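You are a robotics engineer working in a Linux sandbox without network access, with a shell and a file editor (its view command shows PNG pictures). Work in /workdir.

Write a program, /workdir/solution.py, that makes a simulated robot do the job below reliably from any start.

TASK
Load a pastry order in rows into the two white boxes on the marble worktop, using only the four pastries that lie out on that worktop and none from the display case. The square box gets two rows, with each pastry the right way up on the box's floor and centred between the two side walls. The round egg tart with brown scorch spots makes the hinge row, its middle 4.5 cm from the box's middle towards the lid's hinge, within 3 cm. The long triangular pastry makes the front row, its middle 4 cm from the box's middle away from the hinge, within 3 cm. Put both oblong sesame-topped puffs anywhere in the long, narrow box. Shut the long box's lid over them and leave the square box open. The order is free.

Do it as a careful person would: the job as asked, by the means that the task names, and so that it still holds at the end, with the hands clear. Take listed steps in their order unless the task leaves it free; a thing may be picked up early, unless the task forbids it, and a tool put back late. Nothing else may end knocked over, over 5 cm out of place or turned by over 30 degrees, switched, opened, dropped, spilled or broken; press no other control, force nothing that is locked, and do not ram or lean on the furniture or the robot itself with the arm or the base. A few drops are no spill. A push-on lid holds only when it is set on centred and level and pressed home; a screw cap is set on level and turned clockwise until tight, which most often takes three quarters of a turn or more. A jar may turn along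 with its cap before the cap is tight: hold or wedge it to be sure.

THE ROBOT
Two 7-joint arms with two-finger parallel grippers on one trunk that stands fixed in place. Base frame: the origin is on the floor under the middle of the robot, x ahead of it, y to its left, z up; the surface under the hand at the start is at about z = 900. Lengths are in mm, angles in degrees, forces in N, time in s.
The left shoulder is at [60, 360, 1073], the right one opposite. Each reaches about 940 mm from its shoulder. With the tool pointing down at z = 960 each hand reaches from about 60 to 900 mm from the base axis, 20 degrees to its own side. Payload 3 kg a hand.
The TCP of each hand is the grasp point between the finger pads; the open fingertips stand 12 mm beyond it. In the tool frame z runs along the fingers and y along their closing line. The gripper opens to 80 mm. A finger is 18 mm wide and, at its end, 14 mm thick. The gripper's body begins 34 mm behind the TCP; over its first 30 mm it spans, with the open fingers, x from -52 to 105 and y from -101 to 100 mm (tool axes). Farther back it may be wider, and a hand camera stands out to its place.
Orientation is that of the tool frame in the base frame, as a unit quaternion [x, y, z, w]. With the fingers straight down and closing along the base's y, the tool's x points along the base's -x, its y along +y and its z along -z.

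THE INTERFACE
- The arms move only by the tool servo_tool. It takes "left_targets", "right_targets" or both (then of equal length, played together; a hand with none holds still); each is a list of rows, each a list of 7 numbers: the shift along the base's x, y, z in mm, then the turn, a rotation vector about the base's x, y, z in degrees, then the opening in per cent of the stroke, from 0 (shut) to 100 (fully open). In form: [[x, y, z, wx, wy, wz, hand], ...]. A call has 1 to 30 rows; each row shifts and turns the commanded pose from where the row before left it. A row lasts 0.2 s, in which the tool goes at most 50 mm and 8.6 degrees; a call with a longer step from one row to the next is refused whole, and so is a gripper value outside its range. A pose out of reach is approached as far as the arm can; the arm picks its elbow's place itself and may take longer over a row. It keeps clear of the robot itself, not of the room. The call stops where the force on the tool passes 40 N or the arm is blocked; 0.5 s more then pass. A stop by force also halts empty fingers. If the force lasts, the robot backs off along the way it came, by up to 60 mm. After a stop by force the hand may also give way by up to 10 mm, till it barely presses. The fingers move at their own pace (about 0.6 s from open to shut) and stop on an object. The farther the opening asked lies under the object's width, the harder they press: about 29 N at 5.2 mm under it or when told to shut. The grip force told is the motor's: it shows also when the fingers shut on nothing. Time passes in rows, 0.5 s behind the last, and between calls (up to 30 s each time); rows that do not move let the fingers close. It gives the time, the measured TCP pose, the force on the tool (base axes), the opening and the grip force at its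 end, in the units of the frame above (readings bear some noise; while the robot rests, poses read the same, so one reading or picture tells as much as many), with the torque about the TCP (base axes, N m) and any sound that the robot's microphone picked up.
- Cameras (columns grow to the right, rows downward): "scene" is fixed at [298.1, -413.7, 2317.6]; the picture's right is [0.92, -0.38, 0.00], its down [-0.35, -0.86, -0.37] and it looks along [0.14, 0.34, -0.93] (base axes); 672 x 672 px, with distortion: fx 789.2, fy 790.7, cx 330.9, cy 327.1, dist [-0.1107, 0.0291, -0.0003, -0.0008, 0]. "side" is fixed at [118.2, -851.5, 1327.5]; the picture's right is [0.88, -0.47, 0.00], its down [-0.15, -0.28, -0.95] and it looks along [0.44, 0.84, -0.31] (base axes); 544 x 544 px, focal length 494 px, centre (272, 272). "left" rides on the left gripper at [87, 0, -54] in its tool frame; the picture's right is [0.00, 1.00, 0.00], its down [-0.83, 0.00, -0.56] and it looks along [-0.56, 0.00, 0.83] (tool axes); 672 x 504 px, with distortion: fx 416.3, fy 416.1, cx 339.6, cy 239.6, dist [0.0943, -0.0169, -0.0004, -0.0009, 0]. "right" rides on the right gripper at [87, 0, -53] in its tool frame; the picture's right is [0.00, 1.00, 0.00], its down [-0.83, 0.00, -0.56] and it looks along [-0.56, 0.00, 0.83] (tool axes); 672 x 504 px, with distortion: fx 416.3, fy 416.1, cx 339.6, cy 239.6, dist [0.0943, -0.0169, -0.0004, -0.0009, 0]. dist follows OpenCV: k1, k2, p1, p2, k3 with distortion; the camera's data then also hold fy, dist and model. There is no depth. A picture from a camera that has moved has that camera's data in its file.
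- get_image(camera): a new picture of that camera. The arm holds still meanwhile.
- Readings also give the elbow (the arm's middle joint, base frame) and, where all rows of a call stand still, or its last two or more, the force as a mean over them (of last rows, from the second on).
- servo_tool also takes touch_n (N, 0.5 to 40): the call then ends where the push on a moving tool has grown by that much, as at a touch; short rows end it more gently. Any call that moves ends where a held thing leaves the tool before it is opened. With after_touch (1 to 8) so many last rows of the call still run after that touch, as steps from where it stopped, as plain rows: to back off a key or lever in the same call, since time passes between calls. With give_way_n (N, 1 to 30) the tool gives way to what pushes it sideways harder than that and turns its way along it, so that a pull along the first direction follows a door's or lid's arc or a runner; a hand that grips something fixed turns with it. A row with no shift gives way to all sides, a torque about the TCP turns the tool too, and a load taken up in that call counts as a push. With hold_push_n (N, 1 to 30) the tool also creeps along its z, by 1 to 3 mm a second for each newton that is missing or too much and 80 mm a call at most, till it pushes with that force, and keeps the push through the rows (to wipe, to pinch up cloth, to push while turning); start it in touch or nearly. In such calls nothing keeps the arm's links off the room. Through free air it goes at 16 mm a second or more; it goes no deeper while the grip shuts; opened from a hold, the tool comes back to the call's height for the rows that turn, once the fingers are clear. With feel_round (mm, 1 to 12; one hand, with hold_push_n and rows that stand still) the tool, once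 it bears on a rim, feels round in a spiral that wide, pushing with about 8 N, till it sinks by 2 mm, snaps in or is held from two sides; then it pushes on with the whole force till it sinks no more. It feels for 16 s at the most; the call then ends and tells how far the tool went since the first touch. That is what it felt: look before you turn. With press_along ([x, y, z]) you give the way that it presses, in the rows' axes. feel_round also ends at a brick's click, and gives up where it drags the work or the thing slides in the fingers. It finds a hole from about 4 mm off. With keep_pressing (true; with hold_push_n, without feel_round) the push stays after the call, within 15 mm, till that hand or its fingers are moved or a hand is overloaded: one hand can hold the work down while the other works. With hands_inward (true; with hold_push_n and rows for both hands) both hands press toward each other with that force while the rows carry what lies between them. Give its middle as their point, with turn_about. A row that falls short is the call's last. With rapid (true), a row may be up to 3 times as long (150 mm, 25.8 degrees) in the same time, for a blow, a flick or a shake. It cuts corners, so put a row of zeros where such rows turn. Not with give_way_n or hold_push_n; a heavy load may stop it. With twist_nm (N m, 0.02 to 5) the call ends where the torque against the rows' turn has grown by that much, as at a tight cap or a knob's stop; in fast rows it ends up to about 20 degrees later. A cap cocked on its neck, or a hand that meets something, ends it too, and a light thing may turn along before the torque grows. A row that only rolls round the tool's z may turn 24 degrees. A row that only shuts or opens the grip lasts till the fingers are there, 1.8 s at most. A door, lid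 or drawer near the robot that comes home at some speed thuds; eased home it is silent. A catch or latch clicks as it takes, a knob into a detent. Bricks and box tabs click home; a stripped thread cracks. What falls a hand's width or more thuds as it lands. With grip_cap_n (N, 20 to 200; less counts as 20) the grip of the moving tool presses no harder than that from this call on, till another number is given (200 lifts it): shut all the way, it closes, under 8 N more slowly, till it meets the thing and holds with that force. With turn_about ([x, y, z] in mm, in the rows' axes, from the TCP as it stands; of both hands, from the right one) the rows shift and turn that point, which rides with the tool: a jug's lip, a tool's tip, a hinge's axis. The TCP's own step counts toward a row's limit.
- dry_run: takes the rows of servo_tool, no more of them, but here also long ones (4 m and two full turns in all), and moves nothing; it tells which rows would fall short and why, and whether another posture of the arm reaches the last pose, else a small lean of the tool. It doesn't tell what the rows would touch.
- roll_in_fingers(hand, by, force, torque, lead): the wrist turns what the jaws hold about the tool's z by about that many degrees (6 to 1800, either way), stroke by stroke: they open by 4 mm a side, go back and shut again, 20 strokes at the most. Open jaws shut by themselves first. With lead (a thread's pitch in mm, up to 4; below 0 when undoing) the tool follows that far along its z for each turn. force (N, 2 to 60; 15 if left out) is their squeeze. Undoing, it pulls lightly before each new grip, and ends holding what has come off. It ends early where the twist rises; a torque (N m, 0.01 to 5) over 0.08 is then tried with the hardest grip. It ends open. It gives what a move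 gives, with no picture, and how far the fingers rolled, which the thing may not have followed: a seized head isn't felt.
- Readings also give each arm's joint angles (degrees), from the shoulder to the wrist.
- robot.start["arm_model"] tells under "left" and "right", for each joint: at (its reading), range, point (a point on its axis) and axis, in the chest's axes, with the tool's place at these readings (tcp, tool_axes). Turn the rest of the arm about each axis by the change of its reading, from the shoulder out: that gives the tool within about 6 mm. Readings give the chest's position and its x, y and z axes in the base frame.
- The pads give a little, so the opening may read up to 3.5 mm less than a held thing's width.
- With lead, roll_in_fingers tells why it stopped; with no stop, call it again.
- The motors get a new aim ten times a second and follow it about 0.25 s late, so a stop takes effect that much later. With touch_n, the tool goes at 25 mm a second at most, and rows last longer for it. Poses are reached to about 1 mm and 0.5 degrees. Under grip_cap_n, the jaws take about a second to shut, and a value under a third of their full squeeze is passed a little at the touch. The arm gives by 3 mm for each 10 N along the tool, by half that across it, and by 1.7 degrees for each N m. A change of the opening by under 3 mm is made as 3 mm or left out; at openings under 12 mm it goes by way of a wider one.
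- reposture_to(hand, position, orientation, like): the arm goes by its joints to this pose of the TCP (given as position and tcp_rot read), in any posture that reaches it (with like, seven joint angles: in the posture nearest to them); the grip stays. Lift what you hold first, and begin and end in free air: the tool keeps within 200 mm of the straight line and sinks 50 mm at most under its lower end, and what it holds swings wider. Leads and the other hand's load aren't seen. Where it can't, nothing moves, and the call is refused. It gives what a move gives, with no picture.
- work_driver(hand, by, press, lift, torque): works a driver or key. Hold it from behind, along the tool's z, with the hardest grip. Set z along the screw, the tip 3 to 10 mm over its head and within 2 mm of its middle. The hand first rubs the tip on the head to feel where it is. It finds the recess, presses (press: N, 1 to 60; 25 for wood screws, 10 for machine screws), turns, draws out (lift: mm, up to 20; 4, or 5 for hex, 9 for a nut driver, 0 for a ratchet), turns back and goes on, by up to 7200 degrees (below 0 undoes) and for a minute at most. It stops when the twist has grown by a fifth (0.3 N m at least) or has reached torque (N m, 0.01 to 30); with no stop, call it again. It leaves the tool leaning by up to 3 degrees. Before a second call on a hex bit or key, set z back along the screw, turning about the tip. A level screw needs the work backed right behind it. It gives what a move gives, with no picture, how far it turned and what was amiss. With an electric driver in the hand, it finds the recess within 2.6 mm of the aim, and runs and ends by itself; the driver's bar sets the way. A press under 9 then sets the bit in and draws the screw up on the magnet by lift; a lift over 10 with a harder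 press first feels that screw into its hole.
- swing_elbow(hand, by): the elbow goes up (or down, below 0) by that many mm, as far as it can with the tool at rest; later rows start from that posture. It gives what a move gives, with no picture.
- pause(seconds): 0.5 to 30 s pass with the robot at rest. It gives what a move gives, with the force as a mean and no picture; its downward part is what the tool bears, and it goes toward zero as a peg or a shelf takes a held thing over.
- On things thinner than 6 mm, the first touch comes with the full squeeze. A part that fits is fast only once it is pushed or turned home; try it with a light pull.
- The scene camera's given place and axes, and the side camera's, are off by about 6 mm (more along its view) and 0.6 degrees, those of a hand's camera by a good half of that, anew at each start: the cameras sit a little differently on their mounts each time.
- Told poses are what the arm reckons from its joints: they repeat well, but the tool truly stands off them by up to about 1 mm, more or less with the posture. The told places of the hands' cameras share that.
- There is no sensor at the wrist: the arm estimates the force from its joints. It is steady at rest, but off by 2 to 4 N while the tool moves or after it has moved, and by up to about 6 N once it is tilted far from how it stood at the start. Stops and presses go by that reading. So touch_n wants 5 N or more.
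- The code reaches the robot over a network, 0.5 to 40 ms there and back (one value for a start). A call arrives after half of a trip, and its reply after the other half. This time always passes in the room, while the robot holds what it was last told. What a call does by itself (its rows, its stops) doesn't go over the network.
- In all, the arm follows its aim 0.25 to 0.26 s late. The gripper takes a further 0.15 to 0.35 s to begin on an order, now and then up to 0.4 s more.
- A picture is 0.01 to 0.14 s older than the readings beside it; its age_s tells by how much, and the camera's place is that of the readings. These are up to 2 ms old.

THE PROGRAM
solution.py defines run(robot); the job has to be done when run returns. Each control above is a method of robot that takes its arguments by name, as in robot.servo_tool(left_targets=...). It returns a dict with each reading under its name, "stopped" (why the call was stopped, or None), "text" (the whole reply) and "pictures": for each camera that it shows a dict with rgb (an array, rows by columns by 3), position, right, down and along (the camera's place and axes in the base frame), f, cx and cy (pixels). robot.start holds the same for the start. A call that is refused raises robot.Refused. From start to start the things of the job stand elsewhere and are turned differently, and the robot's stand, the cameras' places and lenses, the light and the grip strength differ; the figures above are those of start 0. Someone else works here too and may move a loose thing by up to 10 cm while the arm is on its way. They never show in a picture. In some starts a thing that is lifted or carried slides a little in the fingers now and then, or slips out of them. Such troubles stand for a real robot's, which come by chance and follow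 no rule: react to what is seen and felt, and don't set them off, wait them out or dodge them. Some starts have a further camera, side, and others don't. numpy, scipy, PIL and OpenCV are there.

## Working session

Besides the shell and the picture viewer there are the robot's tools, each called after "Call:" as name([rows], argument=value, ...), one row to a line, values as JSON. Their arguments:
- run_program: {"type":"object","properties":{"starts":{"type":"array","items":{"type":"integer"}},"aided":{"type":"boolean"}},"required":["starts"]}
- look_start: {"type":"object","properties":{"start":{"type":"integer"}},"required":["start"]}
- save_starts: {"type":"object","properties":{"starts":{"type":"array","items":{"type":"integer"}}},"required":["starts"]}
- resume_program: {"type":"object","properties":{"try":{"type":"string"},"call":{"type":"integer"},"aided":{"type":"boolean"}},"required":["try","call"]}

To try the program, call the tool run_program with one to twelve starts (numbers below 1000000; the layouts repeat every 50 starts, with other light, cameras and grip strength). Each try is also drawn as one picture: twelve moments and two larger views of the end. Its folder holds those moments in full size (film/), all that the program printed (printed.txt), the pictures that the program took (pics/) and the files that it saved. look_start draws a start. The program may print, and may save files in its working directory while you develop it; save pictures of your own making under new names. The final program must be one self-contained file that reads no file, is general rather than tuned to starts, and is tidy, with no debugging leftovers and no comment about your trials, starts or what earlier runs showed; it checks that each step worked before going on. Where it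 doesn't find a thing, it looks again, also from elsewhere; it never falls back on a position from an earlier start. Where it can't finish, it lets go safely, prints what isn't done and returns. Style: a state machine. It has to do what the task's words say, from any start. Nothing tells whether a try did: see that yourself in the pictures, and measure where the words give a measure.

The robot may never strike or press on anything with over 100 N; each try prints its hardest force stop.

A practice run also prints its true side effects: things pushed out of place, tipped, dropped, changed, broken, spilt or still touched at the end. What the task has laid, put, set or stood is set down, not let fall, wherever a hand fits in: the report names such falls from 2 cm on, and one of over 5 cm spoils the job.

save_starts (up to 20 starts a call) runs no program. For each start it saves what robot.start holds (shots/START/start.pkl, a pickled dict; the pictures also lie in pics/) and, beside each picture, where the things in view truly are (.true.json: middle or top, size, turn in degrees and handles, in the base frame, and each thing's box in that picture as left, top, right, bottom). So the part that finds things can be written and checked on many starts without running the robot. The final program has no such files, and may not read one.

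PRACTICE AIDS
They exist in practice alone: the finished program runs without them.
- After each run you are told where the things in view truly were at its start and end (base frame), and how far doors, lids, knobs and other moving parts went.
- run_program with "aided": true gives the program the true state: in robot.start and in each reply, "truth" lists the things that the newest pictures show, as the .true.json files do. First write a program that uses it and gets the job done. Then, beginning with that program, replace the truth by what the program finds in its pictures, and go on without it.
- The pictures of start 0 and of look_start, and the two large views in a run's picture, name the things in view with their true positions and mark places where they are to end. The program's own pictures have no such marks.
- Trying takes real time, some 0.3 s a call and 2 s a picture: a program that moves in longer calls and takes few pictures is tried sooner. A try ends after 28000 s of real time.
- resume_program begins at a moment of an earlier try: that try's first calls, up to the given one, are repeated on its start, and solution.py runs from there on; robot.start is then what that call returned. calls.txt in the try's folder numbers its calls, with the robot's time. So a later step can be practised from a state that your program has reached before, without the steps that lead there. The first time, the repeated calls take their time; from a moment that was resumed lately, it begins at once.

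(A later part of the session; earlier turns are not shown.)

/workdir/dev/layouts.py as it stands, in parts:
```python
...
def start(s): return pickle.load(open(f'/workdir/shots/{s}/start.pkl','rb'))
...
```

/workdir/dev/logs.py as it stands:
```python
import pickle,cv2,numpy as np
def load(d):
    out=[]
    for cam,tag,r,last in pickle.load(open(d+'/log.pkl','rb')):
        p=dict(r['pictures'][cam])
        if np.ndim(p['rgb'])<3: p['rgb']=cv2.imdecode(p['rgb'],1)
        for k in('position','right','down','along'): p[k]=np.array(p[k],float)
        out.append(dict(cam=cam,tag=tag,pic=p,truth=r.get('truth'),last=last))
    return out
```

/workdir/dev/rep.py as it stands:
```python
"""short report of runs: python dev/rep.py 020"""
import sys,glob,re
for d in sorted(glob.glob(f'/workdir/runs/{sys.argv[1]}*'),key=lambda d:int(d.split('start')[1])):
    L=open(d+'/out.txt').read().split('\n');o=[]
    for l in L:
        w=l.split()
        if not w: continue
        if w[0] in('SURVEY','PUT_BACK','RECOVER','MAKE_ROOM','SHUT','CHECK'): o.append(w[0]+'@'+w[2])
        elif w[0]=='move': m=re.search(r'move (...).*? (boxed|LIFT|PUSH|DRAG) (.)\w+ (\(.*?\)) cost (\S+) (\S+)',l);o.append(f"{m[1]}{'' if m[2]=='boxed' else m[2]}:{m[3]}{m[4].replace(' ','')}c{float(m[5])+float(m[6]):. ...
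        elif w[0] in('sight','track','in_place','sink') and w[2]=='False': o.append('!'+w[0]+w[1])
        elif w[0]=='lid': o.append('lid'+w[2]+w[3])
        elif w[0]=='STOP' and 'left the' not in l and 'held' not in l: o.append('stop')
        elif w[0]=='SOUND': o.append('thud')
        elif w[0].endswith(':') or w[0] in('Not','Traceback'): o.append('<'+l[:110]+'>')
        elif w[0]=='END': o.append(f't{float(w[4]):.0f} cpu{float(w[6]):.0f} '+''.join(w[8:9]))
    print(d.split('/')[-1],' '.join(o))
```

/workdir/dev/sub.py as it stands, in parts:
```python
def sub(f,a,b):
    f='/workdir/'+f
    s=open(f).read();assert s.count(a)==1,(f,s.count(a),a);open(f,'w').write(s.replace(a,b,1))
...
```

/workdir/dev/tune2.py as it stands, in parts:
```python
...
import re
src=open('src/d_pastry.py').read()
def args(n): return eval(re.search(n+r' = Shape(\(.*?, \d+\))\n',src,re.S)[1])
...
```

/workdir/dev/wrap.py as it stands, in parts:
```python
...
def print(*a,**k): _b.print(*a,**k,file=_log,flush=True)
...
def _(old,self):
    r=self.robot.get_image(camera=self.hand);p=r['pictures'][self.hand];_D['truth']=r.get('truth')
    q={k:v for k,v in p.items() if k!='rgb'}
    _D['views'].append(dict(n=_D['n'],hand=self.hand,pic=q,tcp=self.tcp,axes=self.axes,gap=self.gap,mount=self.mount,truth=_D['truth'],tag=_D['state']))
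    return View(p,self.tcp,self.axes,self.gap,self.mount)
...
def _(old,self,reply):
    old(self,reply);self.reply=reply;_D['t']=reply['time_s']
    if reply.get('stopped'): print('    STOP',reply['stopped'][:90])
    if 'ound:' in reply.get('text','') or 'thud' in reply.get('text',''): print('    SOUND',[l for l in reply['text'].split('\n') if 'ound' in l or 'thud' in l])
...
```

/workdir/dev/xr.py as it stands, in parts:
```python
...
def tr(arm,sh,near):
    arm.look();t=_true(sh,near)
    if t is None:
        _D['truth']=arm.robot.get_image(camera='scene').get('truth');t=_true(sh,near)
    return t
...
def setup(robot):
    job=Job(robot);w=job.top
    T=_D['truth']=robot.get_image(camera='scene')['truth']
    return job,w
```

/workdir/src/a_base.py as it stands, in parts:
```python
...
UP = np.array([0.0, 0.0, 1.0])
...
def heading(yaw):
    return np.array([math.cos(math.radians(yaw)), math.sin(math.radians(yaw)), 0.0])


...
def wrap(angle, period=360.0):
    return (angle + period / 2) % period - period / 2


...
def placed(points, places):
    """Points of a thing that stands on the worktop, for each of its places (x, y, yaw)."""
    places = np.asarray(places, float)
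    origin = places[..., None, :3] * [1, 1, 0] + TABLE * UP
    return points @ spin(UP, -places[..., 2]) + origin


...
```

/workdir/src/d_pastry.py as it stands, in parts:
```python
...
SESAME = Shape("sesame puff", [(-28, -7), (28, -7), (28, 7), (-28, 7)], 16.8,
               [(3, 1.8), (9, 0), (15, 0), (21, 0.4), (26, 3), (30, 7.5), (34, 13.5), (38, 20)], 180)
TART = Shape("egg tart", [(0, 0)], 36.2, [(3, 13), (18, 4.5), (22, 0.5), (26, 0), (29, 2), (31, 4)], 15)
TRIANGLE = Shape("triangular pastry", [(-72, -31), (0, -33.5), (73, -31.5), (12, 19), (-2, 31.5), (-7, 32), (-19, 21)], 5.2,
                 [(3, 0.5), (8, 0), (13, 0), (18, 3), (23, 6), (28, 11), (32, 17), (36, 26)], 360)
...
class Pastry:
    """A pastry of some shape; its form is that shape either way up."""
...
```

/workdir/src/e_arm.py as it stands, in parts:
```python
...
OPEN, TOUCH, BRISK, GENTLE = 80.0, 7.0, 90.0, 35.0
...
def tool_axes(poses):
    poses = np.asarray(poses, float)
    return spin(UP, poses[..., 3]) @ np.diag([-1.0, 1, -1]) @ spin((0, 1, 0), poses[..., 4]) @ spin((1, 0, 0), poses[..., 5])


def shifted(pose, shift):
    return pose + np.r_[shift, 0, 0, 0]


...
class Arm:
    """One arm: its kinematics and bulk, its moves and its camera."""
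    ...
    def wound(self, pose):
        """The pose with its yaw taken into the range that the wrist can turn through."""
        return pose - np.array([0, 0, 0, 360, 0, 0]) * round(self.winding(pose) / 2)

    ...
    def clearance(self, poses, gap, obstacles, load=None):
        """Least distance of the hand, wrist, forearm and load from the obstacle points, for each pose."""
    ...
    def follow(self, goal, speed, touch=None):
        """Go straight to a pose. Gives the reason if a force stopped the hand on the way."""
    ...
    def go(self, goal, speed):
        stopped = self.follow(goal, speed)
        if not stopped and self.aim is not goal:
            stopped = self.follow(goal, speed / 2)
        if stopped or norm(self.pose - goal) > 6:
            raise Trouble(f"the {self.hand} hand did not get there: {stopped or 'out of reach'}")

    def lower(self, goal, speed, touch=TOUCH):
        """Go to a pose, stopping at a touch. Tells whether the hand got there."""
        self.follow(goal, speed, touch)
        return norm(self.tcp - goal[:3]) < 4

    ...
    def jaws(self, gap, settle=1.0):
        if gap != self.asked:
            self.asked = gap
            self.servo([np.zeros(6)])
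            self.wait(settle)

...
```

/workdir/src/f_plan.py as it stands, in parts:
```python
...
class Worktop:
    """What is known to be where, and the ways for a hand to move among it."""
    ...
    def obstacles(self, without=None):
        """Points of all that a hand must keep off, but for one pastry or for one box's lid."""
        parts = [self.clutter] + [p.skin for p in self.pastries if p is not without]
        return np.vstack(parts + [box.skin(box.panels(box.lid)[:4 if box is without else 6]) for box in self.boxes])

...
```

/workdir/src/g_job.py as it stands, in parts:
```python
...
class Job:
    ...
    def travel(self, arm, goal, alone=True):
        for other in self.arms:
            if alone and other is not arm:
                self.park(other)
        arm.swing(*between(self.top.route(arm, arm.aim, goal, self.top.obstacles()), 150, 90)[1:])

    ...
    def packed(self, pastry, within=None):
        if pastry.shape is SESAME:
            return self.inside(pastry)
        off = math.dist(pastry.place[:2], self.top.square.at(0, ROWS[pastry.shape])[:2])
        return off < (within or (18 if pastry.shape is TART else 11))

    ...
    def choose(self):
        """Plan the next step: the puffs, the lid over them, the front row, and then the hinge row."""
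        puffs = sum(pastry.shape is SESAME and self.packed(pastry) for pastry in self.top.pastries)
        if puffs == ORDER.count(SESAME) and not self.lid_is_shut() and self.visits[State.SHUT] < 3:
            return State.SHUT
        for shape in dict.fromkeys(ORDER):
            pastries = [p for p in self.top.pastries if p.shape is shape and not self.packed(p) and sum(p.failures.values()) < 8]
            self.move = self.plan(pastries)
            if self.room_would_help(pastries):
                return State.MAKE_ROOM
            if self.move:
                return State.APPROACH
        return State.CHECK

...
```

```bash
cd /workdir && sed -n 1,170p src/f_plan.py; cat dev/mk; cat dev/xr.py
```

```text
# ---------------------------------------------------------------- the worktop

class Load:
    """A pastry in the hand: its pose in the tool frame, and the pattern that it showed when gripped."""

    BLURS = (9.0, 2.5)

    def __init__(self, shape, foot, yaw, view):
        self.shape = shape
        self.origin, self.axes = (foot - view.tcp) @ view.axes, view.axes.T @ spin(UP, yaw)
        self.seat, self.level = self.origin, self.axes[:, 2]
        pixels = np.argwhere((cv2.dilate(view.baked, disc(14)) & cv2.erode(view.free, disc(12)))[::8, ::8])[:, ::-1] * 8
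        if len(pixels) < 50:
            raise Trouble(f"the {shape.name} does not show between the fingers")
        points = (view.eye - foot + view.rays(pixels)[:, None] * np.arange(25, 170)[:, None]) @ spin(UP, yaw)
        distances = np.maximum(shape.distance(points), 0)
        near = distances.min(1) < 8
        self.points = points[near, distances[near].argmin(1)]
        self.pattern = {blur: sample(view.detail(blur), pixels[near]) for blur in self.BLURS}

    @property
    def steady(self):
        """Whether the pastry has neither tilted nor sunk much since it was gripped."""
        return self.level @ self.axes[:, 2] > math.cos(math.radians(14)) and (self.seat - self.origin) @ self.level < 9

    def distance(self, points):
        return self.shape.distance((points - self.origin) @ self.axes).min()

    def track(self, view, top):
        """Follow the pastry's slide and tilt between the fingers. Tells whether it is still seen there."""
        details = {blur: view.detail(blur) for blur in self.BLURS}
        shown = np.flatnonzero(~top.hides((self.points @ self.axes.T + self.origin) @ view.axes.T + view.tcp - 4 * UP, view.eye))

        def moved(changes):
            turns = spin((0, 1, 0), changes[:, 3]) @ spin(UP, changes[:, 4])
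            return changes[:, :3] + turns @ self.origin, turns @ self.axes

        def rate(changes, blur, chosen=shown):
            origins, axes = moved(changes)
            pixels = view.pixel((self.points[chosen] @ axes.transpose(0, 2, 1) + origins[:, None]) @ view.axes.T + view.tcp)
            seen, pattern = sample(details[blur], pixels), self.pattern[blur][chosen]
            return seen @ pattern / (norm(seen) * norm(pattern) + 1e-6) - abs(changes).sum(1) / 400

        coarse, fine = self.BLURS
        seeds = np.array(list(itertools.product(range(-16, 17, 2), (-2, 0, 2), range(0, 13, 2), range(-24, 25, 4), (0,))), float)
        seed = best_of(lambda c: rate(c, coarse, shown[::1 + len(shown) // 300]), seeds)
        rough, likeness = climb(lambda c: rate(c, coarse), seed, [1, 1, 1, 2, 2], 2)
        exact, rating = climb(lambda c: rate(c, fine), rough, [0.4, 0.4, 0.4, 0.8, 0.8], 2)
        if likeness > 0.55:
            (self.origin,), (self.axes,) = moved((exact if rating > 0.4 else rough)[None])
        return likeness > 0.55

    def pose_for(self, place, floor, like):
        """The hand's pose, leaning like the given one, that sets the pastry down at a place."""
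        pose = like.copy()
        if self.shape is not TART:
            pose[3] += wrap(place[2] - bearing(tool_axes(pose) @ self.axes[:, 0]), 180)
        middle = self.shape.size[2] / 2 * UP
        pose[:3] = np.r_[place[:2], floor + 1] + middle - tool_axes(pose) @ (self.origin + self.axes @ middle)
        pose[2] = max(pose[2], like[2])
        return pose


def lattice(start, goal, pitch, spread):
    """Poses all round two given ones, turned like them or in between; with a spread, also beyond them and upright."""
    turns = list(between([start, goal], np.inf, pitch / 1.5)[:, 3:])
    if spread:
        turns += [turn * [1, 0, 0] for turn in turns] + [end[3:] + [side * spread, 0, 0] for end in (start, goal) for side in (-1, 1)]
    spots = [level_grid(np.minimum(start, goal) - 220, np.maximum(start, goal) + 250, pitch, z) for z in (105, 200, 270, 355)]
    exits = [shifted(end, far * way) for end in (start, goal) for far in (30, 70, 120, 180)
             for way in (UP, *(heading(end[3] + turn) for turn in range(0, 360, 45)))]
    return np.array(exits + [(*spot, *turn) for spot in np.reshape(spots, (-1, 3)) for turn in turns])


class Worktop:
    """What is known to be where, and the ways for a hand to move among it."""

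    def __init__(self):
        self.square, self.long = Box("square box", 180, 180, 50, 115), Box("long box", 190, 100, 52, 98)
        self.boxes = (self.square, self.long)
        self.pastries = []
        self.clutter = np.zeros((0, 3))
        self.feet = np.zeros((0, 3))
        self.ahead = 0.0

    def find_wall(self, views):
        """Direction and distance of the wall, from the dark joint along its foot."""
        grid = level_grid(self.feet.min(0) - 100, self.feet.max(0) + 450, 4, 0)
        dark, looks = np.zeros((2, *grid.shape[:2]))
        for view in views:
            seen = view.shows(view.free, grid)
            dark += seen * np.tanh(sample(cv2.morphologyEx(view.shade, cv2.MORPH_BLACKHAT, disc(5)), view.pixel(grid)) / 0.3)
            looks += seen
        lines = []
        for ahead in bearing(self.feet.min(0) + self.feet.max(0)) + np.arange(-40, 40, 0.4):
            front = (self.feet @ heading(ahead)).min()
            steps = np.maximum((grid @ heading(ahead) - front - 400) // 4, 0).astype(int).ravel()
            profile = np.bincount(steps, dark.ravel()) / (np.bincount(steps, looks.ravel()) + 300)
            contrast = profile[5:-4] - np.maximum(profile[1:-8], profile[9:])
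            lines.append((contrast.max(), ahead, front + 422 + 4 * contrast.argmax()))
        return max(lines)[1:]

    def chart(self, views):
        """Note where there surely is worktop, what else stands on it, and the wall behind."""
        frames = [placed(box.wire(box.lid, 10)[0], box.place) for box in self.boxes]
        things = np.vstack([p.skin for p in self.pastries] + frames)
        self.feet = np.vstack([self.feet, things[things[:, 2] < TABLE + 5]])
        self.ahead, wall = self.find_wall(views)
        wall = max(wall - 15, (things @ heading(self.ahead)).max() + 60)
        found = [placed(np.array([(wall, y, z) for y in range(-800, 800, 30) for z in range(0, 400, 30)]), (0, 0, self.ahead))]
        low, high = self.feet.min(0) - 300, self.feet.max(0) + 300
        found += [self.carve(views, [view.dark | view.baked for view in views], level_grid(low, high, 6, z), 3) for z in (30, 55, 80)]
        found += [self.carve(views, [view.red for view in views], level_grid(low, high, 6, z), 0) for z in (12, 26)]
        found = np.vstack(found)
        self.clutter = found[(KDTree(things).query(found)[0] > 15) & ~np.any([box.covers(found, 5) for box in self.boxes], axis=0)
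                             & (found @ heading(self.ahead) > (self.feet @ heading(self.ahead)).min() - 40)]

    def carve(self, views, masks, grid, least):
        """The outline of the points that nearly all views show within their masks, less the known pastries."""
        points = grid.reshape(-1, 3)
        looks, hits = np.zeros((2, len(points)))
        for view, mask in zip(views, masks):
            mask = cv2.dilate(mask, disc(2))
            for pastry in self.pastries:
                cv2.fillConvexPoly(mask, cv2.convexHull(np.int32(view.pixel(pastry.skin).clip(-2000, 2000))), 0)
            seen = view.shows(view.free, points) & ~self.hides(points, view.eye)
            looks += seen
            hits += seen & view.shows(mask, points)
        solid = cv2.morphologyEx(np.uint8(hits > 0.74 * looks).reshape(grid.shape[:2]), cv2.MORPH_OPEN, disc(least))
        return grid[solid > cv2.erode(solid, disc(1))]

    def move_box(self, box, place):
        """Take a box to stand at another place, and with it what lies inside."""
        for pastry in self.pastries:
            if box.covers(pastry.foot, -15):
                spot = placed(box.local(pastry.foot)[None], place)[0]
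                pastry.expect(np.r_[spot[:2], pastry.place[2] + wrap(place[2] - box.place[2])])
        box.place = place

    def others(self, box):
        return [other for other in self.boxes if other is not box]

    def hides(self, points, eye):
        return np.any([box.hides(points, eye) for box in self.boxes], axis=0)

    def supports(self, places, margin):
        """Whether places lie on the worktop by a margin: near where things were seen, and not in front of them all."""
        feet, spots = (points[..., :2] @ spin(UP, self.ahead)[:2, :2] for points in (self.feet, places))
        return np.minimum(spots - feet.min(0) + [0, 130], feet.max(0) - spots + [90, 130]).min(-1) > margin

    def obstacles(self, without=None):
        """Points of all that a hand must keep off, but for one pastry or for one box's lid."""
        parts = [self.clutter] + [p.skin for p in self.pastries if p is not without]
        return np.vstack(parts + [box.skin(box.panels(box.lid)[:4 if box is without else 6]) for box in self.boxes])

    def route(self, arm, start, goal, obstacles, load=None):
        """Poses that lead from start to goal in straight lines; a load stays low and over the worktop."""
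        ends = np.array([start, goal])
        own = np.maximum(arm.clearance(ends, arm.gap, obstacles, load), -8)

        def clear(poses):
            needed = (own - 2 + norm(poses[:, None, :3] - ends[:, :3]) / 12).min(1)
            return arm.clearance(poses, arm.gap, obstacles, load) >= np.minimum(needed, 16)

        def cheapest(poses, reach, toll):
            poses = np.vstack([ends, poses])
            tree = KDTree(poses * [1, 1, 1, 1.5, 1.5, 1.5])
            legs = tree.sparse_distance_matrix(tree, reach, output_type="coo_matrix")
            risks = self.risk(poses[:, :3]) if load else np.ones(len(poses))
            legs.data = (legs.data + toll) * (risks[legs.row] + risks[legs.col])
#!/bin/sh
# usage: dev/mk ["python overrides"]  -> solution.py with dev wrapper ; dev/mk final -> clean
cd /workdir
if [ "$1" = final ]; then cat src/*.py > solution.py; else cat src/*.py dev/wrap.py > solution.py; printf 'QUICK=USE_TRUTH=False\nEXTRA_LOOKS=()\n%s\n' "$1" >> solution.py; fi
python dev/lint.py; cd /tmp && python -c "exec(open('/workdir/solution.py').read())" && echo built
QUICK=True
def tr(arm,sh,near):
    arm.look();t=_true(sh,near)
    if t is None:
        _D['truth']=arm.robot.get_image(camera='scene').get('truth');t=_true(sh,near)
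    return t
def roll(job,arm,p,way,back,path,pitch=0,gap=16,z0=14,turn=0,speed=25,verbose=True):
    """way: absolute push direction"""
    u=heading(way);pose=arm.wound(np.r_[p.foot-back*u+z0*UP,way+turn,pitch,0])
    job.travel(arm,shifted(pose,70*UP));arm.jaws(gap);arm.go(shifted(pose,30*UP),BRISK);arm.lower(pose,GENTLE)
    for f,z in path:
        s=arm.follow(shifted(pose,f*u+z*UP),speed,TOUCH)
        if verbose: print('X',f,z,s and s[:30],tr(arm,p.shape,p.place),np.array(arm.reply[arm.hand+'_ft_force']))
    arm.go(shifted(arm.aim,40*UP),BRISK)
def relocate(job,p):
    t=tr(job.arms[0],p.shape,p.place)
    if t is not None: p.expect(np.r_[t[:2],p.place[2]])
    v=job.inspect(p.skin,(200,260),[]);job.sight(p,v,130);print('X seen',p.place,p.form is not p.shape,_true(p.shape,p.place))
def setup(robot):
    job=Job(robot);w=job.top
    T=_D['truth']=robot.get_image(camera='scene')['truth']
    return job,w
```

```bash
cd /workdir && cat dev/sub.py && python - <<'E'
import sys; sys.path.insert(0,'dev')
from sub import *
sub('src/d_pastry.py','''    @property
    def foot(self):''','''    @property
    def misturned(self):
        """Whether it lies on its top although it has to be packed the right way up."""
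        return self.form is not self.shape and self.shape is not SESAME

    @property
    def foot(self):''')
sub('src/g_job.py','''        return off < (within or (18 if pastry.shape is TART else 11))''','''        return off < (within or (18 if pastry.shape is TART else 11)) and not pastry.misturned''')
sub('src/g_job.py','''            pastries = [p for p in self.top.pastries if p.shape is shape and not self.packed(p) and sum(p.failures.values()) < 8]''','''            pastries = [p for p in self.top.pastries
                        if p.shape is shape and not self.packed(p) and not p.misturned and sum(p.failures.values()) < 8]''')
E
dev/mk ''; cat dev/wrap.py
```

```text
def sub(f,a,b):
    f='/workdir/'+f
    s=open(f).read();assert s.count(a)==1,(f,s.count(a),a);open(f,'w').write(s.replace(a,b,1))
def cut(f,a,b,new):
    s=open('/workdir/'+f).read();i=s.index(a);j=s.index(b,i);open('/workdir/'+f,'w').write(s[:i]+new+s[j:])
undefined {'tocsr', 'col', 'trouble'} unused set() long []
built


# ================= dev wrapper
import builtins as _b,pickle as _pk,time as _t,traceback as _tb,sys as _sys
np.set_printoptions(precision=1,suppress=True,linewidth=200)
_log=open('out.txt','w')
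def print(*a,**k): _b.print(*a,**k,file=_log,flush=True)
_D=dict(state='',views=[],truth=None,job=None,t=0)
_N={SESAME:'sesame pork puff',TART:'portuguese egg tart',TRIANGLE:'curry puff','square box':'four-tart box','long box':'long puff box'}
for _k in(SESAME,TART,TRIANGLE): _N[_k.upturned]=_N[_k]
def _true(key,near):
    T=[t for t in (_D['truth'] or []) if t['name']==_N[key]]
    if not T: return None
    t=min(T,key=lambda t:math.dist(t.get('centre',t.get('top'))[:2],near[:2]))
    c=t.get('centre',t.get('top'));return np.array([c[0],c[1],t['yaw'],c[2],t.get('tilt',0)],float)
def _err(key,place):
    t=_true(key,place)
    if t is None: return '?'
    e=place-t[:3];e[2]=0 if key is TART else wrap(e[2],180 if key is SESAME else 360);return f'err {e} z {t[3]:.0f} tilt {t[4]:.0f}'
def _patch(cls,name):
    old=getattr(cls,name)
    def deco(f):
        setattr(cls,name,lambda self,*a,**k:f(old,self,*a,**k))
    return deco
@_patch(Arm,'look')
def _(old,self):
    r=self.robot.get_image(camera=self.hand);p=r['pictures'][self.hand];_D['truth']=r.get('truth')
    q={k:v for k,v in p.items() if k!='rgb'}
    _D['views'].append(dict(n=_D['n'],hand=self.hand,pic=q,tcp=self.tcp,axes=self.axes,gap=self.gap,mount=self.mount,truth=_D['truth'],tag=_D['state']))
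    return View(p,self.tcp,self.axes,self.gap,self.mount)
@_patch(Arm,'note')
def _(old,self,reply):
    old(self,reply);self.reply=reply;_D['t']=reply['time_s']
    if reply.get('stopped'): print('    STOP',reply['stopped'][:90])
    if 'ound:' in reply.get('text','') or 'thud' in reply.get('text',''): print('    SOUND',[l for l in reply['text'].split('\n') if 'ound' in l or 'thud' in l])
@_patch(Arm,'follow')
def _(old,self,goal,*a,**k):
    r=old(self,goal,*a,**k);e=self.pose-goal
    print(f"    >{_D['n']} {self.hand[0]} {np.round(goal).astype(int).tolist()} off {norm(e[:3]):.1f} {norm(e[3:]):.1f} el {norm(self.chain(self.solve(self.pose[None])[0])[2][0,3]-self.reply[self.hand+'_elbow']):.0f} F {np.array(self.reply[self.hand+'_ft_force'])} gap {self.gap} sq {self.squeeze}")
    if EXTRA_LOOKS and _D['state'] in EXTRA_LOOKS and _D['truth'] is not None and a[0]<60:
        self.look();print('      truth',[(t['name'][:6],t.get('centre'),t.get('yaw',t.get('now')),t.get('tilt')) for t in _D['truth'] if 'centre' in t and math.dist(t['centre'][:2],self.tcp[:2])<110])
    return r
@_patch(Arm,'swing')
def _(old,self,*poses):
    t=_D['t'];old(self,*poses);e=self.pose-poses[-1]
    if _D['state'] not in('survey','measure'): print(f"    ~{_D['n']} {self.hand[0]} {np.round(poses[-1]).astype(int).tolist()} n {len(poses)} top {max(p[2] for p in poses):.0f} off {norm(e[:3]):.1f} {norm(e[3:]):.1f} {_D['t']-t:.0f}s gap {self.gap} sq {self.squeeze}")
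@_patch(Job,'survey')
def _(old,self):
    if not QUICK or self.top.pastries: return old(self)
    T=self.robot.start['truth'];_D['truth']=T
    for b in self.top.boxes: b.place=_true(b.name,[0,0])[:3]
    for arm in self.arms:
        V=arm.pan([arm.lookout(a) for a in(-15,15,45)]);arm.mount[0]=camera_shift(V);arm.mount[1]=camera_turn(V)
    self.top.pastries=[Pastry(k,np.array([*t['centre'][:2],t['yaw']],float)) for k in(SESAME,TART,TRIANGLE) for t in T if t['name']==_N[k]]
    w=self.top;a=wrap(w.pastries[-1].place[2]+90,180);w.find_wall=lambda v:(a,(w.feet@heading(a)).min()+560);w.chart([]);del w.find_wall;return State.CHOOSE
@_patch(Job,'sight')
def _(old,self,pastry,view,*a,**k):
    r=old(self,pastry,view,*a,**k)
    rt=max([s.rate(pastry.form,np.r_[pastry.place[:2],TABLE][None],spin(UP,pastry.place[2])[None])[0] for s in silhouettes(view,self.top.boxes) if len(s.rays)]+[0])
    print(f"  sight #{_D['n']}",pastry.shape.name[:3],r,f'{rt:.2f}',pastry.place,_err(pastry.shape,pastry.place),'UPTURNED'*(pastry.form is not pastry.shape))
    t=_true(pastry.shape,pastry.place)
    if USE_TRUTH and t is not None and math.dist(t[:2],pastry.place[:2])<40:
        pastry.place=np.r_[t[:2],pastry.place[2]+(0 if pastry.shape is TART else wrap(t[2]-pastry.place[2],pastry.shape.symmetry))];r=True
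    return r
@_patch(Load,'track')
def _(old,self,view,*a,**k):
    r=old(self,view,*a,**k);c=view.tcp+view.axes@(self.origin+self.axes@(self.shape.size[2]/2*UP));A=view.axes@self.axes
    print(f"  track #{_D['n']}",r,f"{_D['climb']:.2f} z {c[2]:.0f} tilt {np.degrees(np.arccos(min(1,A[2,2]))):.0f}",_err(self.shape,np.r_[c[:2],bearing(A[:,0])]))
    return r
@_patch(Job,'measure_box')
def _(old,self,box,*a,**k):
    b=box.place.copy();r=old(self,box,*a,**k)
    print(f"  box #{_D['n']}",box.name,f"{_D['climb']:.2f}",box.place,'lid',box.lid,'changed',box.place-b,_err(box.name,box.place),[t['now'] for t in _D['truth'] or [] if t['name']==_N[box.name]+' lid']);return r
_climb=climb
def climb(*a):
    r=_climb(*a);_D['climb']=r[1];_D['best']=r[0];return r
@_patch(Job,'confirm_box')
def _(old,self,box,view):
    b=box.place.copy();r=old(self,box,view);print(f"  in_place #{_D['n']}",r,f"{_D['climb']:.2f}",_D['best']-b,_err(box.name,box.place));return r
@_patch(Box,'raised_lid')
def _(old,self,*a):
    r=old(self,*a);print(f"  open #{_D['n']}",r);return r
@_patch(Box,'lowered_lid')
def _(old,self,views):
    r=old(self,views);print(f"  lid #{_D['n']}",r,[t['now'] for t in _D['truth'] or [] if t['name']==_N[self.name]+' lid'],_err(self.name,self.place));return r
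@_patch(Arm,'wedge')
def _(old,self,z):
    r=old(self,z);print(f"    sink #{_D['n']}",r,self.tcp[2],self.gap,self.squeeze);return r
@_patch(Arm,'pinch')
def _(old,self):
    r=old(self);print(f"  pinch {r:.2f} gap",self.gap);return r
def _state(name):
    @_patch(Job,name)
    def _(old,self):
        _D['state']=name;t0=_t.process_time();print(name.upper(),f"call {_D['n']} t={_D['t']:.0f}")
        r=old(self)
        if name=='choose' and r is State.APPROACH:
            m=self.move;print('  move',m.pastry.shape.name,'boxed' if m.boxed else m.grip.means.name,m.pick.arm.hand,m.pick.hold,f'cost {m.pick.cost:.1f} {m.put.cost:.1f}',m.pastry.place,'->',m.put.place,f'cpu {_t.process_time()-t0:.0f}')
        if name in('survey','measure'): print('  found',[(p.shape.name[:3],p.place.round().tolist()) for p in self.top.pastries],[b.place for b in self.top.boxes],len(self.top.clutter),[(a.mount[0],np.degrees(a.mount[1])) for a in self.arms],f'cpu {_t.process_time()-t0:.0f}')
        return r
for _s in State:
    if hasattr(Job,_s.name.lower()): _state(_s.name.lower())
class _Count:
    def __init__(s,r): s._r=r;s.start=r.start;s.Refused=r.Refused;_D['n']=0
    def __getattr__(s,n):
        def f(**k):
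            _D['n']+=1
            try: return getattr(s._r,n)(**k)
            except s.Refused: _D['n']-=REFUSED_UNCOUNTED;raise
        return f
REFUSED_UNCOUNTED=0
_run=run
def run(robot):
    try: _run(_Count(robot))
    except Exception: print(_tb.format_exc());_b.print('EXCEPTION')
    finally:
        print('END calls',_D['n'],'t',_D['t'],'cpu',_t.process_time(),'MB',__import__('resource').getrusage(0).ru_maxrss//1000);_pk.dump(_D['views'],open('views.pkl','wb'))
```

```bash
cd /workdir && python - <<'E'
import sys; sys.path.insert(0,'dev')
from sub import *
sub('dev/wrap.py','''def _(old,self,box,view):
    b=box.place.copy();r=old(self,box,view)''','''def _(old,self,box,view,*a):
    b=box.place.copy();r=old(self,box,view,*a)''')
E
dev/mk ''; cp -r src /tmp/src_036
```

```text
undefined {'trouble', 'col', 'tocsr'} unused set() long []
built
```

Call:
run_program(starts=[6], aided=true)

```text
start 6: the program ran to its end; ended at 560 s after 453 calls; force stops 0; side effects: none; picture: runs/037_start6/film.png
truly, at the start (base frame, mm): portuguese egg tart middle [648.0, 611.0, 915.0], turned 147.0 degrees; four-tart box top [611.0, 399.0, 901.0], turned -87.0 degrees; curry puff middle [533.0, 590.0, 918.0], turned -87.0 degrees; sesame pork puff middle [532.0, 207.0, 919.0], turned -104.0 degrees; long puff box top [685.0, -93.0, 901.0], turned -20.0 degrees; sesame pork puff middle [552.0, -344.0, 919.0], turned -105.0 degrees; long puff box lid middle [705.0, -39.0, 1008.0], turned to 98.0 degrees (shut 0.0, open 115.0); four-tart box lid middle [741.0, 406.0, 1038.0], turned to 115.0 degrees (shut 0.0, open 115.0); long puff box middle [685.0, -93.0, 926.0], turned -20.0 degrees; tongs middle [649.0, -246.0, 915.0], turned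 3.0 degrees; four-tart box middle [611.0, 399.0, 925.0], turned -87.0 degrees
truly, at the end (base frame, mm): portuguese egg tart middle [656.0, 401.0, 919.0], turned 85.0 degrees; four-tart box top [611.0, 399.0, 901.0], turned -87.0 degrees; curry puff middle [574.0, 393.0, 922.0], turned -84.0 degrees; sesame pork puff middle [720.0, -111.0, 923.0], turned -112.0 degrees; sesame pork puff middle [651.0, -82.0, 923.0], turned -113.0 degrees; long puff box lid middle [683.0, -101.0, 952.0], turned to -0.0 degrees (shut 0.0, open 115.0)
truly, parts that move: long puff box lid turns from 0 (shut) to 115 (open) degrees: 98 at the start, -0 to 98 on the way, -0 at the end; four-tart box lid turns from 0 (shut) to 115 (open) degrees: 115 at the start, 115 to 115 on the way, 115 at the end
```

```bash
cd /workdir && tail -n +25 /tmp/x.py; python dev/rep.py 037; ls runs | tail -8; grep -n "^X" runs/036*/out.txt | head -60
```

```text
    arm=job.arms[0];p=Pastry(TRIANGLE,np.array([533,359,95.]));p.form=TRIANGLE.upturned;t=Pastry(TART,np.array([711,519,0.]));w.pastries=[p,t]
    roll(job,arm,p,p.place[2]-90,50,[(6,0),(20,18),(39,34),(55,43),(70,48),(85,50),(100,50),(115,50)],gap=12)
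    roll(job,arm,t,180,50,[(6,0),(20,14),(39,30),(55,40),(70,46),(85,50),(100,50)],gap=16,turn=180)
    t.place[:2]=tr(arm,TART,t.place)[:2]
    roll(job,arm,t,0,50,[(6,0),(9,12),(16,26),(28,42),(45,55),(70,63),(90,62),(110,55),(130,45)],gap=16,z0=13)
037_start6 SURVEY@0 ses:r(-13,0)c8 ses:r(-13,0)c8 ses:r(-18,0)c8 SHUT@254 thud lid1[-0.0] tri:l(0,0)c5 triPUSH:l(0,0)c0 egg:l(-5,0)c2 CHECK@439 t560 cpu67 538
034_start3
034_start35
034_start5
034_start6
034_start7
035_start12
036_start12
037_start6
5:X 6 0 None [533. 359. -86. 919. 167.] [-1.2 -1.5  0. ]
7:X 20 18 None [540. 359. -84. 923. 150.] [-0.5 -1.1 -0.4]
9:X 39 34 None [551. 359. -84. 927. 127.] [-2.  -1.4 -0.4]
11:X 55 43 None [563. 358. -83. 929. 119.] [-0.3 -1.4  1.4]
13:X 70 48 None [578. 358. -83. 929. 120.] [-1.3 -0.8  1. ]
15:X 85 50 None [593. 359. -84. 929. 120.] [-1.  -1.1  0.1]
17:X 100 50 None [607. 361. -84. 929. 120.] [-2.7 -1.8  1.8]
19:X 115 50 None [623. 362. -86. 929. 120.] [-1.  -1.4  0.6]
27:X 6 0 stopped in row 3 (left hand):  [711. 519. 149. 915.   0.] [-1.2 -2.   2.4]
29:X 20 14 None [697. 519. 152. 915.   0.] [ 0.5 -0.4  0. ]
31:X 39 30 None [683. 519. 155. 915.   0.] [ 0.  -0.9  0.4]
33:X 55 40 None [682. 519. 155. 915.   0.] [ 0.8 -1.9  1. ]
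35:X 70 46 None [682. 519. 155. 915.   0.] [ 1.4 -2.2 -0.1]
37:X 85 50 None [682. 519. 155. 915.   0.] [0.4 0.  0.1]
39:X 100 50 None [682. 519. 155. 915.   0.] [ 0.8 -2.1  1.2]
45:X 6 0 None [682. 519. 155. 915.   0.] [-0.4 -1.2  0.3]
47:X 9 12 None [684. 519. 155. 915.   0.] [-0.9 -2.   0.6]
49:X 16 26 None [690. 520. 156. 915.   0.] [-1.3 -0.5  0.1]
51:X 28 42 None [690. 520. 156. 915.   0.] [-0.4 -0.5 -0.1]
53:X 45 55 None [690. 520. 156. 915.   0.] [-1.2 -2.2  0.8]
55:X 70 63 None [690. 520. 156. 915.   0.] [-1.5 -1.2  1.2]
57:X 90 62 None [690. 520. 156. 915.   0.] [-0.8 -2.7 -0.5]
59:X 110 55 None [690. 520. 156. 915.   0.] [ 0.1 -2.1  0.3]
61:X 130 45 None [690. 520. 156. 915.   0.] [-0.8 -1.1  0.5]
```

```bash
cd /workdir && grep -n "^X" runs/035*/out.txt | cut -c1-110 | head -70; sed -n 18,26p /tmp/x.py
```

```text
5:X seen [529.4 356.  101. ] True [533. 359. -86. 919. 167.]
9:X 6 0 None [533. 359. -86. 919. 167.] [-0.9 -1.3  0.3]
11:X 20 20 None [537. 359. -85. 922. 155.] [-0.3 -2.1 -0.8]
13:X 39 41 None [549. 358. -84. 926. 130.] [ 0.1 -1.5  0.1]
15:X 62 56 None [560. 362. -86. 929. 118.] [-1.3 -1.8  0.7]
17:X 90 66 None [552. 365. -89. 919. 165.] [-1.1 -1.2  0. ]
19:X 105 66 None [552. 365. -90. 919. 167.] [-0.6 -0.9  0.6]
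21:X 122 64 None [552. 365. -90. 919. 167.] [-1.3 -2.1  0. ]
24:X seen [553.7 365.   91.1] True [552. 365. -90. 919. 167.]
    v=job.inspect(p.skin,(200,260),[]);job.sight(p,v,130);print('X seen',p.place,p.form is not p.shape,_true(p.shape,p.place))
def setup(robot):
    job=Job(robot);w=job.top
    T=_D['truth']=robot.get_image(camera='scene')['truth']
    return job,w
def _run(robot):
    job,w=setup(robot);w.square.place=np.array([600,154,92.]);w.long.place=np.array([638,-216,34.]);w.long.lid=0
    arm=job.arms[0];p=Pastry(TRIANGLE,np.array([533,359,95.]));p.form=TRIANGLE.upturned;t=Pastry(TART,np.array([711,519,0.]));w.pastries=[p,t]
    roll(job,arm,p,p.place[2]-90,50,[(6,0),(20,18),(39,34),(55,43),(70,48),(85,50),(100,50),(115,50)],gap=12)
```

```bash
cd /workdir && cat dev/xr.py > /tmp/x.py && cat >> /tmp/x.py <<'E'
def corner(job,arm,p,side,path,pitch=45,gap=0,speed=25,aside=21,way=46):
    yaw=p.place[2]; way=yaw+(way if side>0 else 180-way); u=heading(way); v=heading(way+90)*side
    def pose(f,z):
        q=arm.wound(np.r_[p.foot+f*u+aside*v+z*UP,way+180,pitch,0]); return shifted(q,-8*tool_axes(q)[:,2])
    P=[pose(*s) for s in path]
    print('X clear',arm.clearance(np.array(P),gap,job.top.obstacles(p)))
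    job.travel(arm,shifted(P[0],70*UP));arm.jaws(gap);arm.go(shifted(P[0],30*UP),BRISK);arm.lower(P[0],GENTLE)
    for q,s_ in zip(P[1:],path[1:]):
        s=arm.follow(q,speed,2*TOUCH)
        print('X',s_,s and s[:30],tr(arm,p.shape,p.place),np.array(arm.reply[arm.hand+'_ft_force']))
    arm.go(shifted(arm.aim,40*UP),BRISK)
def _run(robot):
    job,w=setup(robot);w.square.place=np.array([600,154,92.]);w.long.place=np.array([638,-216,34.]);w.long.lid=0
    arm=job.arms[0];p=Pastry(TRIANGLE,np.array([533,359,95.]));p.form=TRIANGLE.upturned;t=Pastry(TART,np.array([711,519,0.]));w.pastries=[p,t]
    path=[(-85,8),(-66,8),(-64,21),(-59,33),(-52,45),(-43,57),(-33,68),(-20,79),(-5,87),(11,92),(28,94),(46,94),(64,94),(81,92),(100,88)]
    corner(job,arm,p,-1,path)
E
cat > /tmp/chk.py <<'E'
import sys; sys.path.insert(0,'/workdir/dev')
from env import *
import pickle
class R: start=pickle.load(open('/workdir/shots/12/start.pkl','rb'))
arm=Arm(R,'left');w=Worktop();w.square.place=np.array([600,154,92.]);w.long.place=np.array([638,-216,34.]);w.long.lid=0
p=Pastry(TRIANGLE,np.array([533,359,95.]));p.form=TRIANGLE.upturned;t=Pastry(TART,np.array([711,519,0.]));w.pastries=[p,t]
print(placed(np.c_[np.array(p.form.corners),np.zeros(7)],p.place))
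path=[(-85,8),(-66,8),(-64,21),(-59,33),(-52,45),(-43,57),(-33,68),(-20,79),(-5,87),(11,92),(28,94),(46,94),(64,94),(81,92),(100,88)]
for side in(1,-1):
  for turn,pitch in((180,45),(180,30),(0,-25),(0,0)):
    yaw=p.place[2]; way=yaw+(46 if side>0 else 180-46); u=heading(way); v=heading(way+90)*side
    def pose(f,z):
        q=arm.wound(np.r_[p.foot+f*u+21*v+z*UP,way+turn,pitch,0]); return shifted(q,-8*tool_axes(q)[:,2])
    P=np.array([pose(*s) for s in path]);print(side,P[1].round(),tool_axes(P[0])[:,2].round(2),u.round(2),arm.clearance(P,0,w.obstacles(p)).round())
E
export OMP_NUM_THREADS=1 OPENBLAS_NUM_THREADS=1; python /tmp/chk.py
```

```text
[[557.61 433.43 900.  ]
 [566.37 361.92 900.  ]
 [570.74 289.02 900.  ]
 [515.12 345.39 900.  ]
 [501.45 358.25 900.  ]
 [500.51 363.18 900.  ]
 [510.42 376.1  900.  ]]
1 [575. 298. 914. -39.  45.   0.] [-0.55  0.44 -0.71] [-0.78  0.63  0.  ] [-14. -13. -10.  -5.   2.  14.  15.  10.   5.   1.   5.   6.  10.   6.  -2.]
1 [574. 299. 915. -39.  30.   0.] [-0.39  0.31 -0.87] [-0.78  0.63  0.  ] [-14. -10.  -3.   4.  12.  12.   8.   5.   4.   4.   8.  13.  18.  23.  22.]
1 [ 574.  299.  915. -219.  -25.    0.] [-0.33  0.27 -0.91] [-0.78  0.63  0.  ] [ -7.  -7.  -5.  -6.   2.   8.   6.   4. -99. -99. -99. -99. -99. -99. -99.]
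1 [ 571.  301.  916. -219.    0.    0.] [ 0.  0. -1.] [-0.78  0.63  0.  ] [-99. -99. -99. -99. -99. -99. -99. -99. -99. -99. -99. -99. -99. -99. -99.]
-1 [564. 427. 914.  49.  45.   0.] [-0.46 -0.53 -0.71] [-0.66 -0.75  0.  ] [ 8.  8. 21. 30. 30. 30. 30. 30. 30. 30. 30. 30. 30. 30. 24.]
-1 [563. 426. 915.  49.  30.   0.] [-0.33 -0.38 -0.87] [-0.66 -0.75  0.  ] [14. 14. 28. 30. 30. 30. 30. 30. 30. 30. 30. 30. 29. 15.  6.]
-1 [ 563.  425.  915. -131.  -25.    0.] [-0.28 -0.32 -0.91] [-0.66 -0.75  0.  ] [ 8. 13. 26. 30. 30. 30. 30. 30. 30. 30. 30. 30. 30. 30. 26.]
-1 [ 560.  423.  916. -131.    0.    0.] [ 0.  0. -1.] [-0.66 -0.75  0.  ] [22. 22. 30. 30. 30. 30. 30. 30. 30. 30. 30. 30. 30. 19.  8.]
```

```bash
cd /workdir && dev/mk "$(cat /tmp/x.py)"
```

```text
undefined {'tocsr', 'trouble', 'col'} unused set() long []
built
```

Call:
resume_program(try="034_start12", call=342, aided=true)

```text
start 12: the program ran to its end; ended at 475 s after 37 calls; force stops 0; side effects: curry puff tipped; picture: runs/038_start12/film.png
truly, at the start (base frame, mm): portuguese egg tart middle [711.0, 519.0, 915.0], turned 149.0 degrees; four-tart box top [600.0, 154.0, 901.0], turned 92.0 degrees; curry puff middle [517.0, 401.0, 918.0], turned -91.0 degrees; sesame pork puff middle [492.0, -27.0, 919.0], turned -76.0 degrees; sesame pork puff middle [463.0, -183.0, 919.0], turned -6.0 degrees; long puff box lid middle [606.0, -168.0, 1008.0], turned to 98.0 degrees (shut 0.0, open 115.0); four-tart box lid middle [469.0, 149.0, 1038.0], turned to 115.0 degrees (shut 0.0, open 115.0); long puff box middle [638.0, -216.0, 926.0], turned 34.0 degrees; tongs middle [597.0, -373.0, 915.0], turned -1.0 degrees; four-tart box middle [600.0, 154.0, 925.0], turned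 92.0 degrees
truly, at the end (base frame, mm): portuguese egg tart middle [711.0, 519.0, 915.0], turned 149.0 degrees; four-tart box top [600.0, 154.0, 901.0], turned 92.0 degrees; curry puff middle [541.0, 338.0, 926.0], turned -70.0 degrees; long puff box lid middle [641.0, -219.0, 952.0], turned to -0.0 degrees (shut 0.0, open 115.0); four-tart box lid middle [469.0, 149.0, 1038.0], turned to 115.0 degrees (shut 0.0, open 115.0); four-tart box middle [600.0, 154.0, 925.0], turned 92.0 degrees
truly, parts that move: long puff box lid turns from 0 (shut) to 115 (open) degrees: 98 at the start, -0 to 98 on the way, -0 at the end; four-tart box lid turns from 0 (shut) to 115 (open) degrees: 115 at the start, 115 to 115 on the way, 115 at the end
```

```bash
cd /workdir && d=$(ls -d runs/* | tail -1); echo $d; grep -n "^X\|Trace\|Error" $d/out.txt | cut -c1-130 | head -70
```

```text
runs/038_start12
1:X clear [ 8.   8.  21.  30.  30.  30.  30.  30.  30.  30.  30.  30.  30.  30.  23.6]
6:X (-66, 8) None [542. 339. -70. 926. 130.] [0.2 0.3 5. ]
8:X (-64, 21) None [541. 338. -70. 926. 130.] [-1.8 -2.1  0.3]
10:X (-59, 33) None [541. 338. -70. 926. 130.] [-2.3 -1.2  1. ]
12:X (-52, 45) None [541. 338. -70. 926. 130.] [-1.3 -2.1 -0.1]
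14:X (-43, 57) None [541. 338. -70. 926. 130.] [-1.9 -2.5  0.8]
16:X (-33, 68) None [541. 338. -70. 926. 130.] [-1.4 -1.3  1.3]
18:X (-20, 79) None [541. 338. -70. 926. 130.] [-1.5 -1.1  1.4]
20:X (-5, 87) None [541. 338. -70. 926. 130.] [-2.8 -1.2  0.8]
22:X (11, 92) None [541. 338. -70. 926. 130.] [-1.1 -2.1  1.2]
24:X (28, 94) None [541. 338. -70. 926. 130.] [-2.  -1.6  1.4]
26:X (46, 94) None [541. 338. -70. 926. 130.] [-0.9 -1.2  1.8]
28:X (64, 94) None [541. 338. -70. 926. 130.] [-1.3 -0.4  1.5]
30:X (81, 92) None [541. 338. -70. 926. 130.] [-3.4 -2.8  3.1]
32:X (100, 88) None [541. 338. -70. 926. 130.] [-1.9 -1.5  1.7]
```

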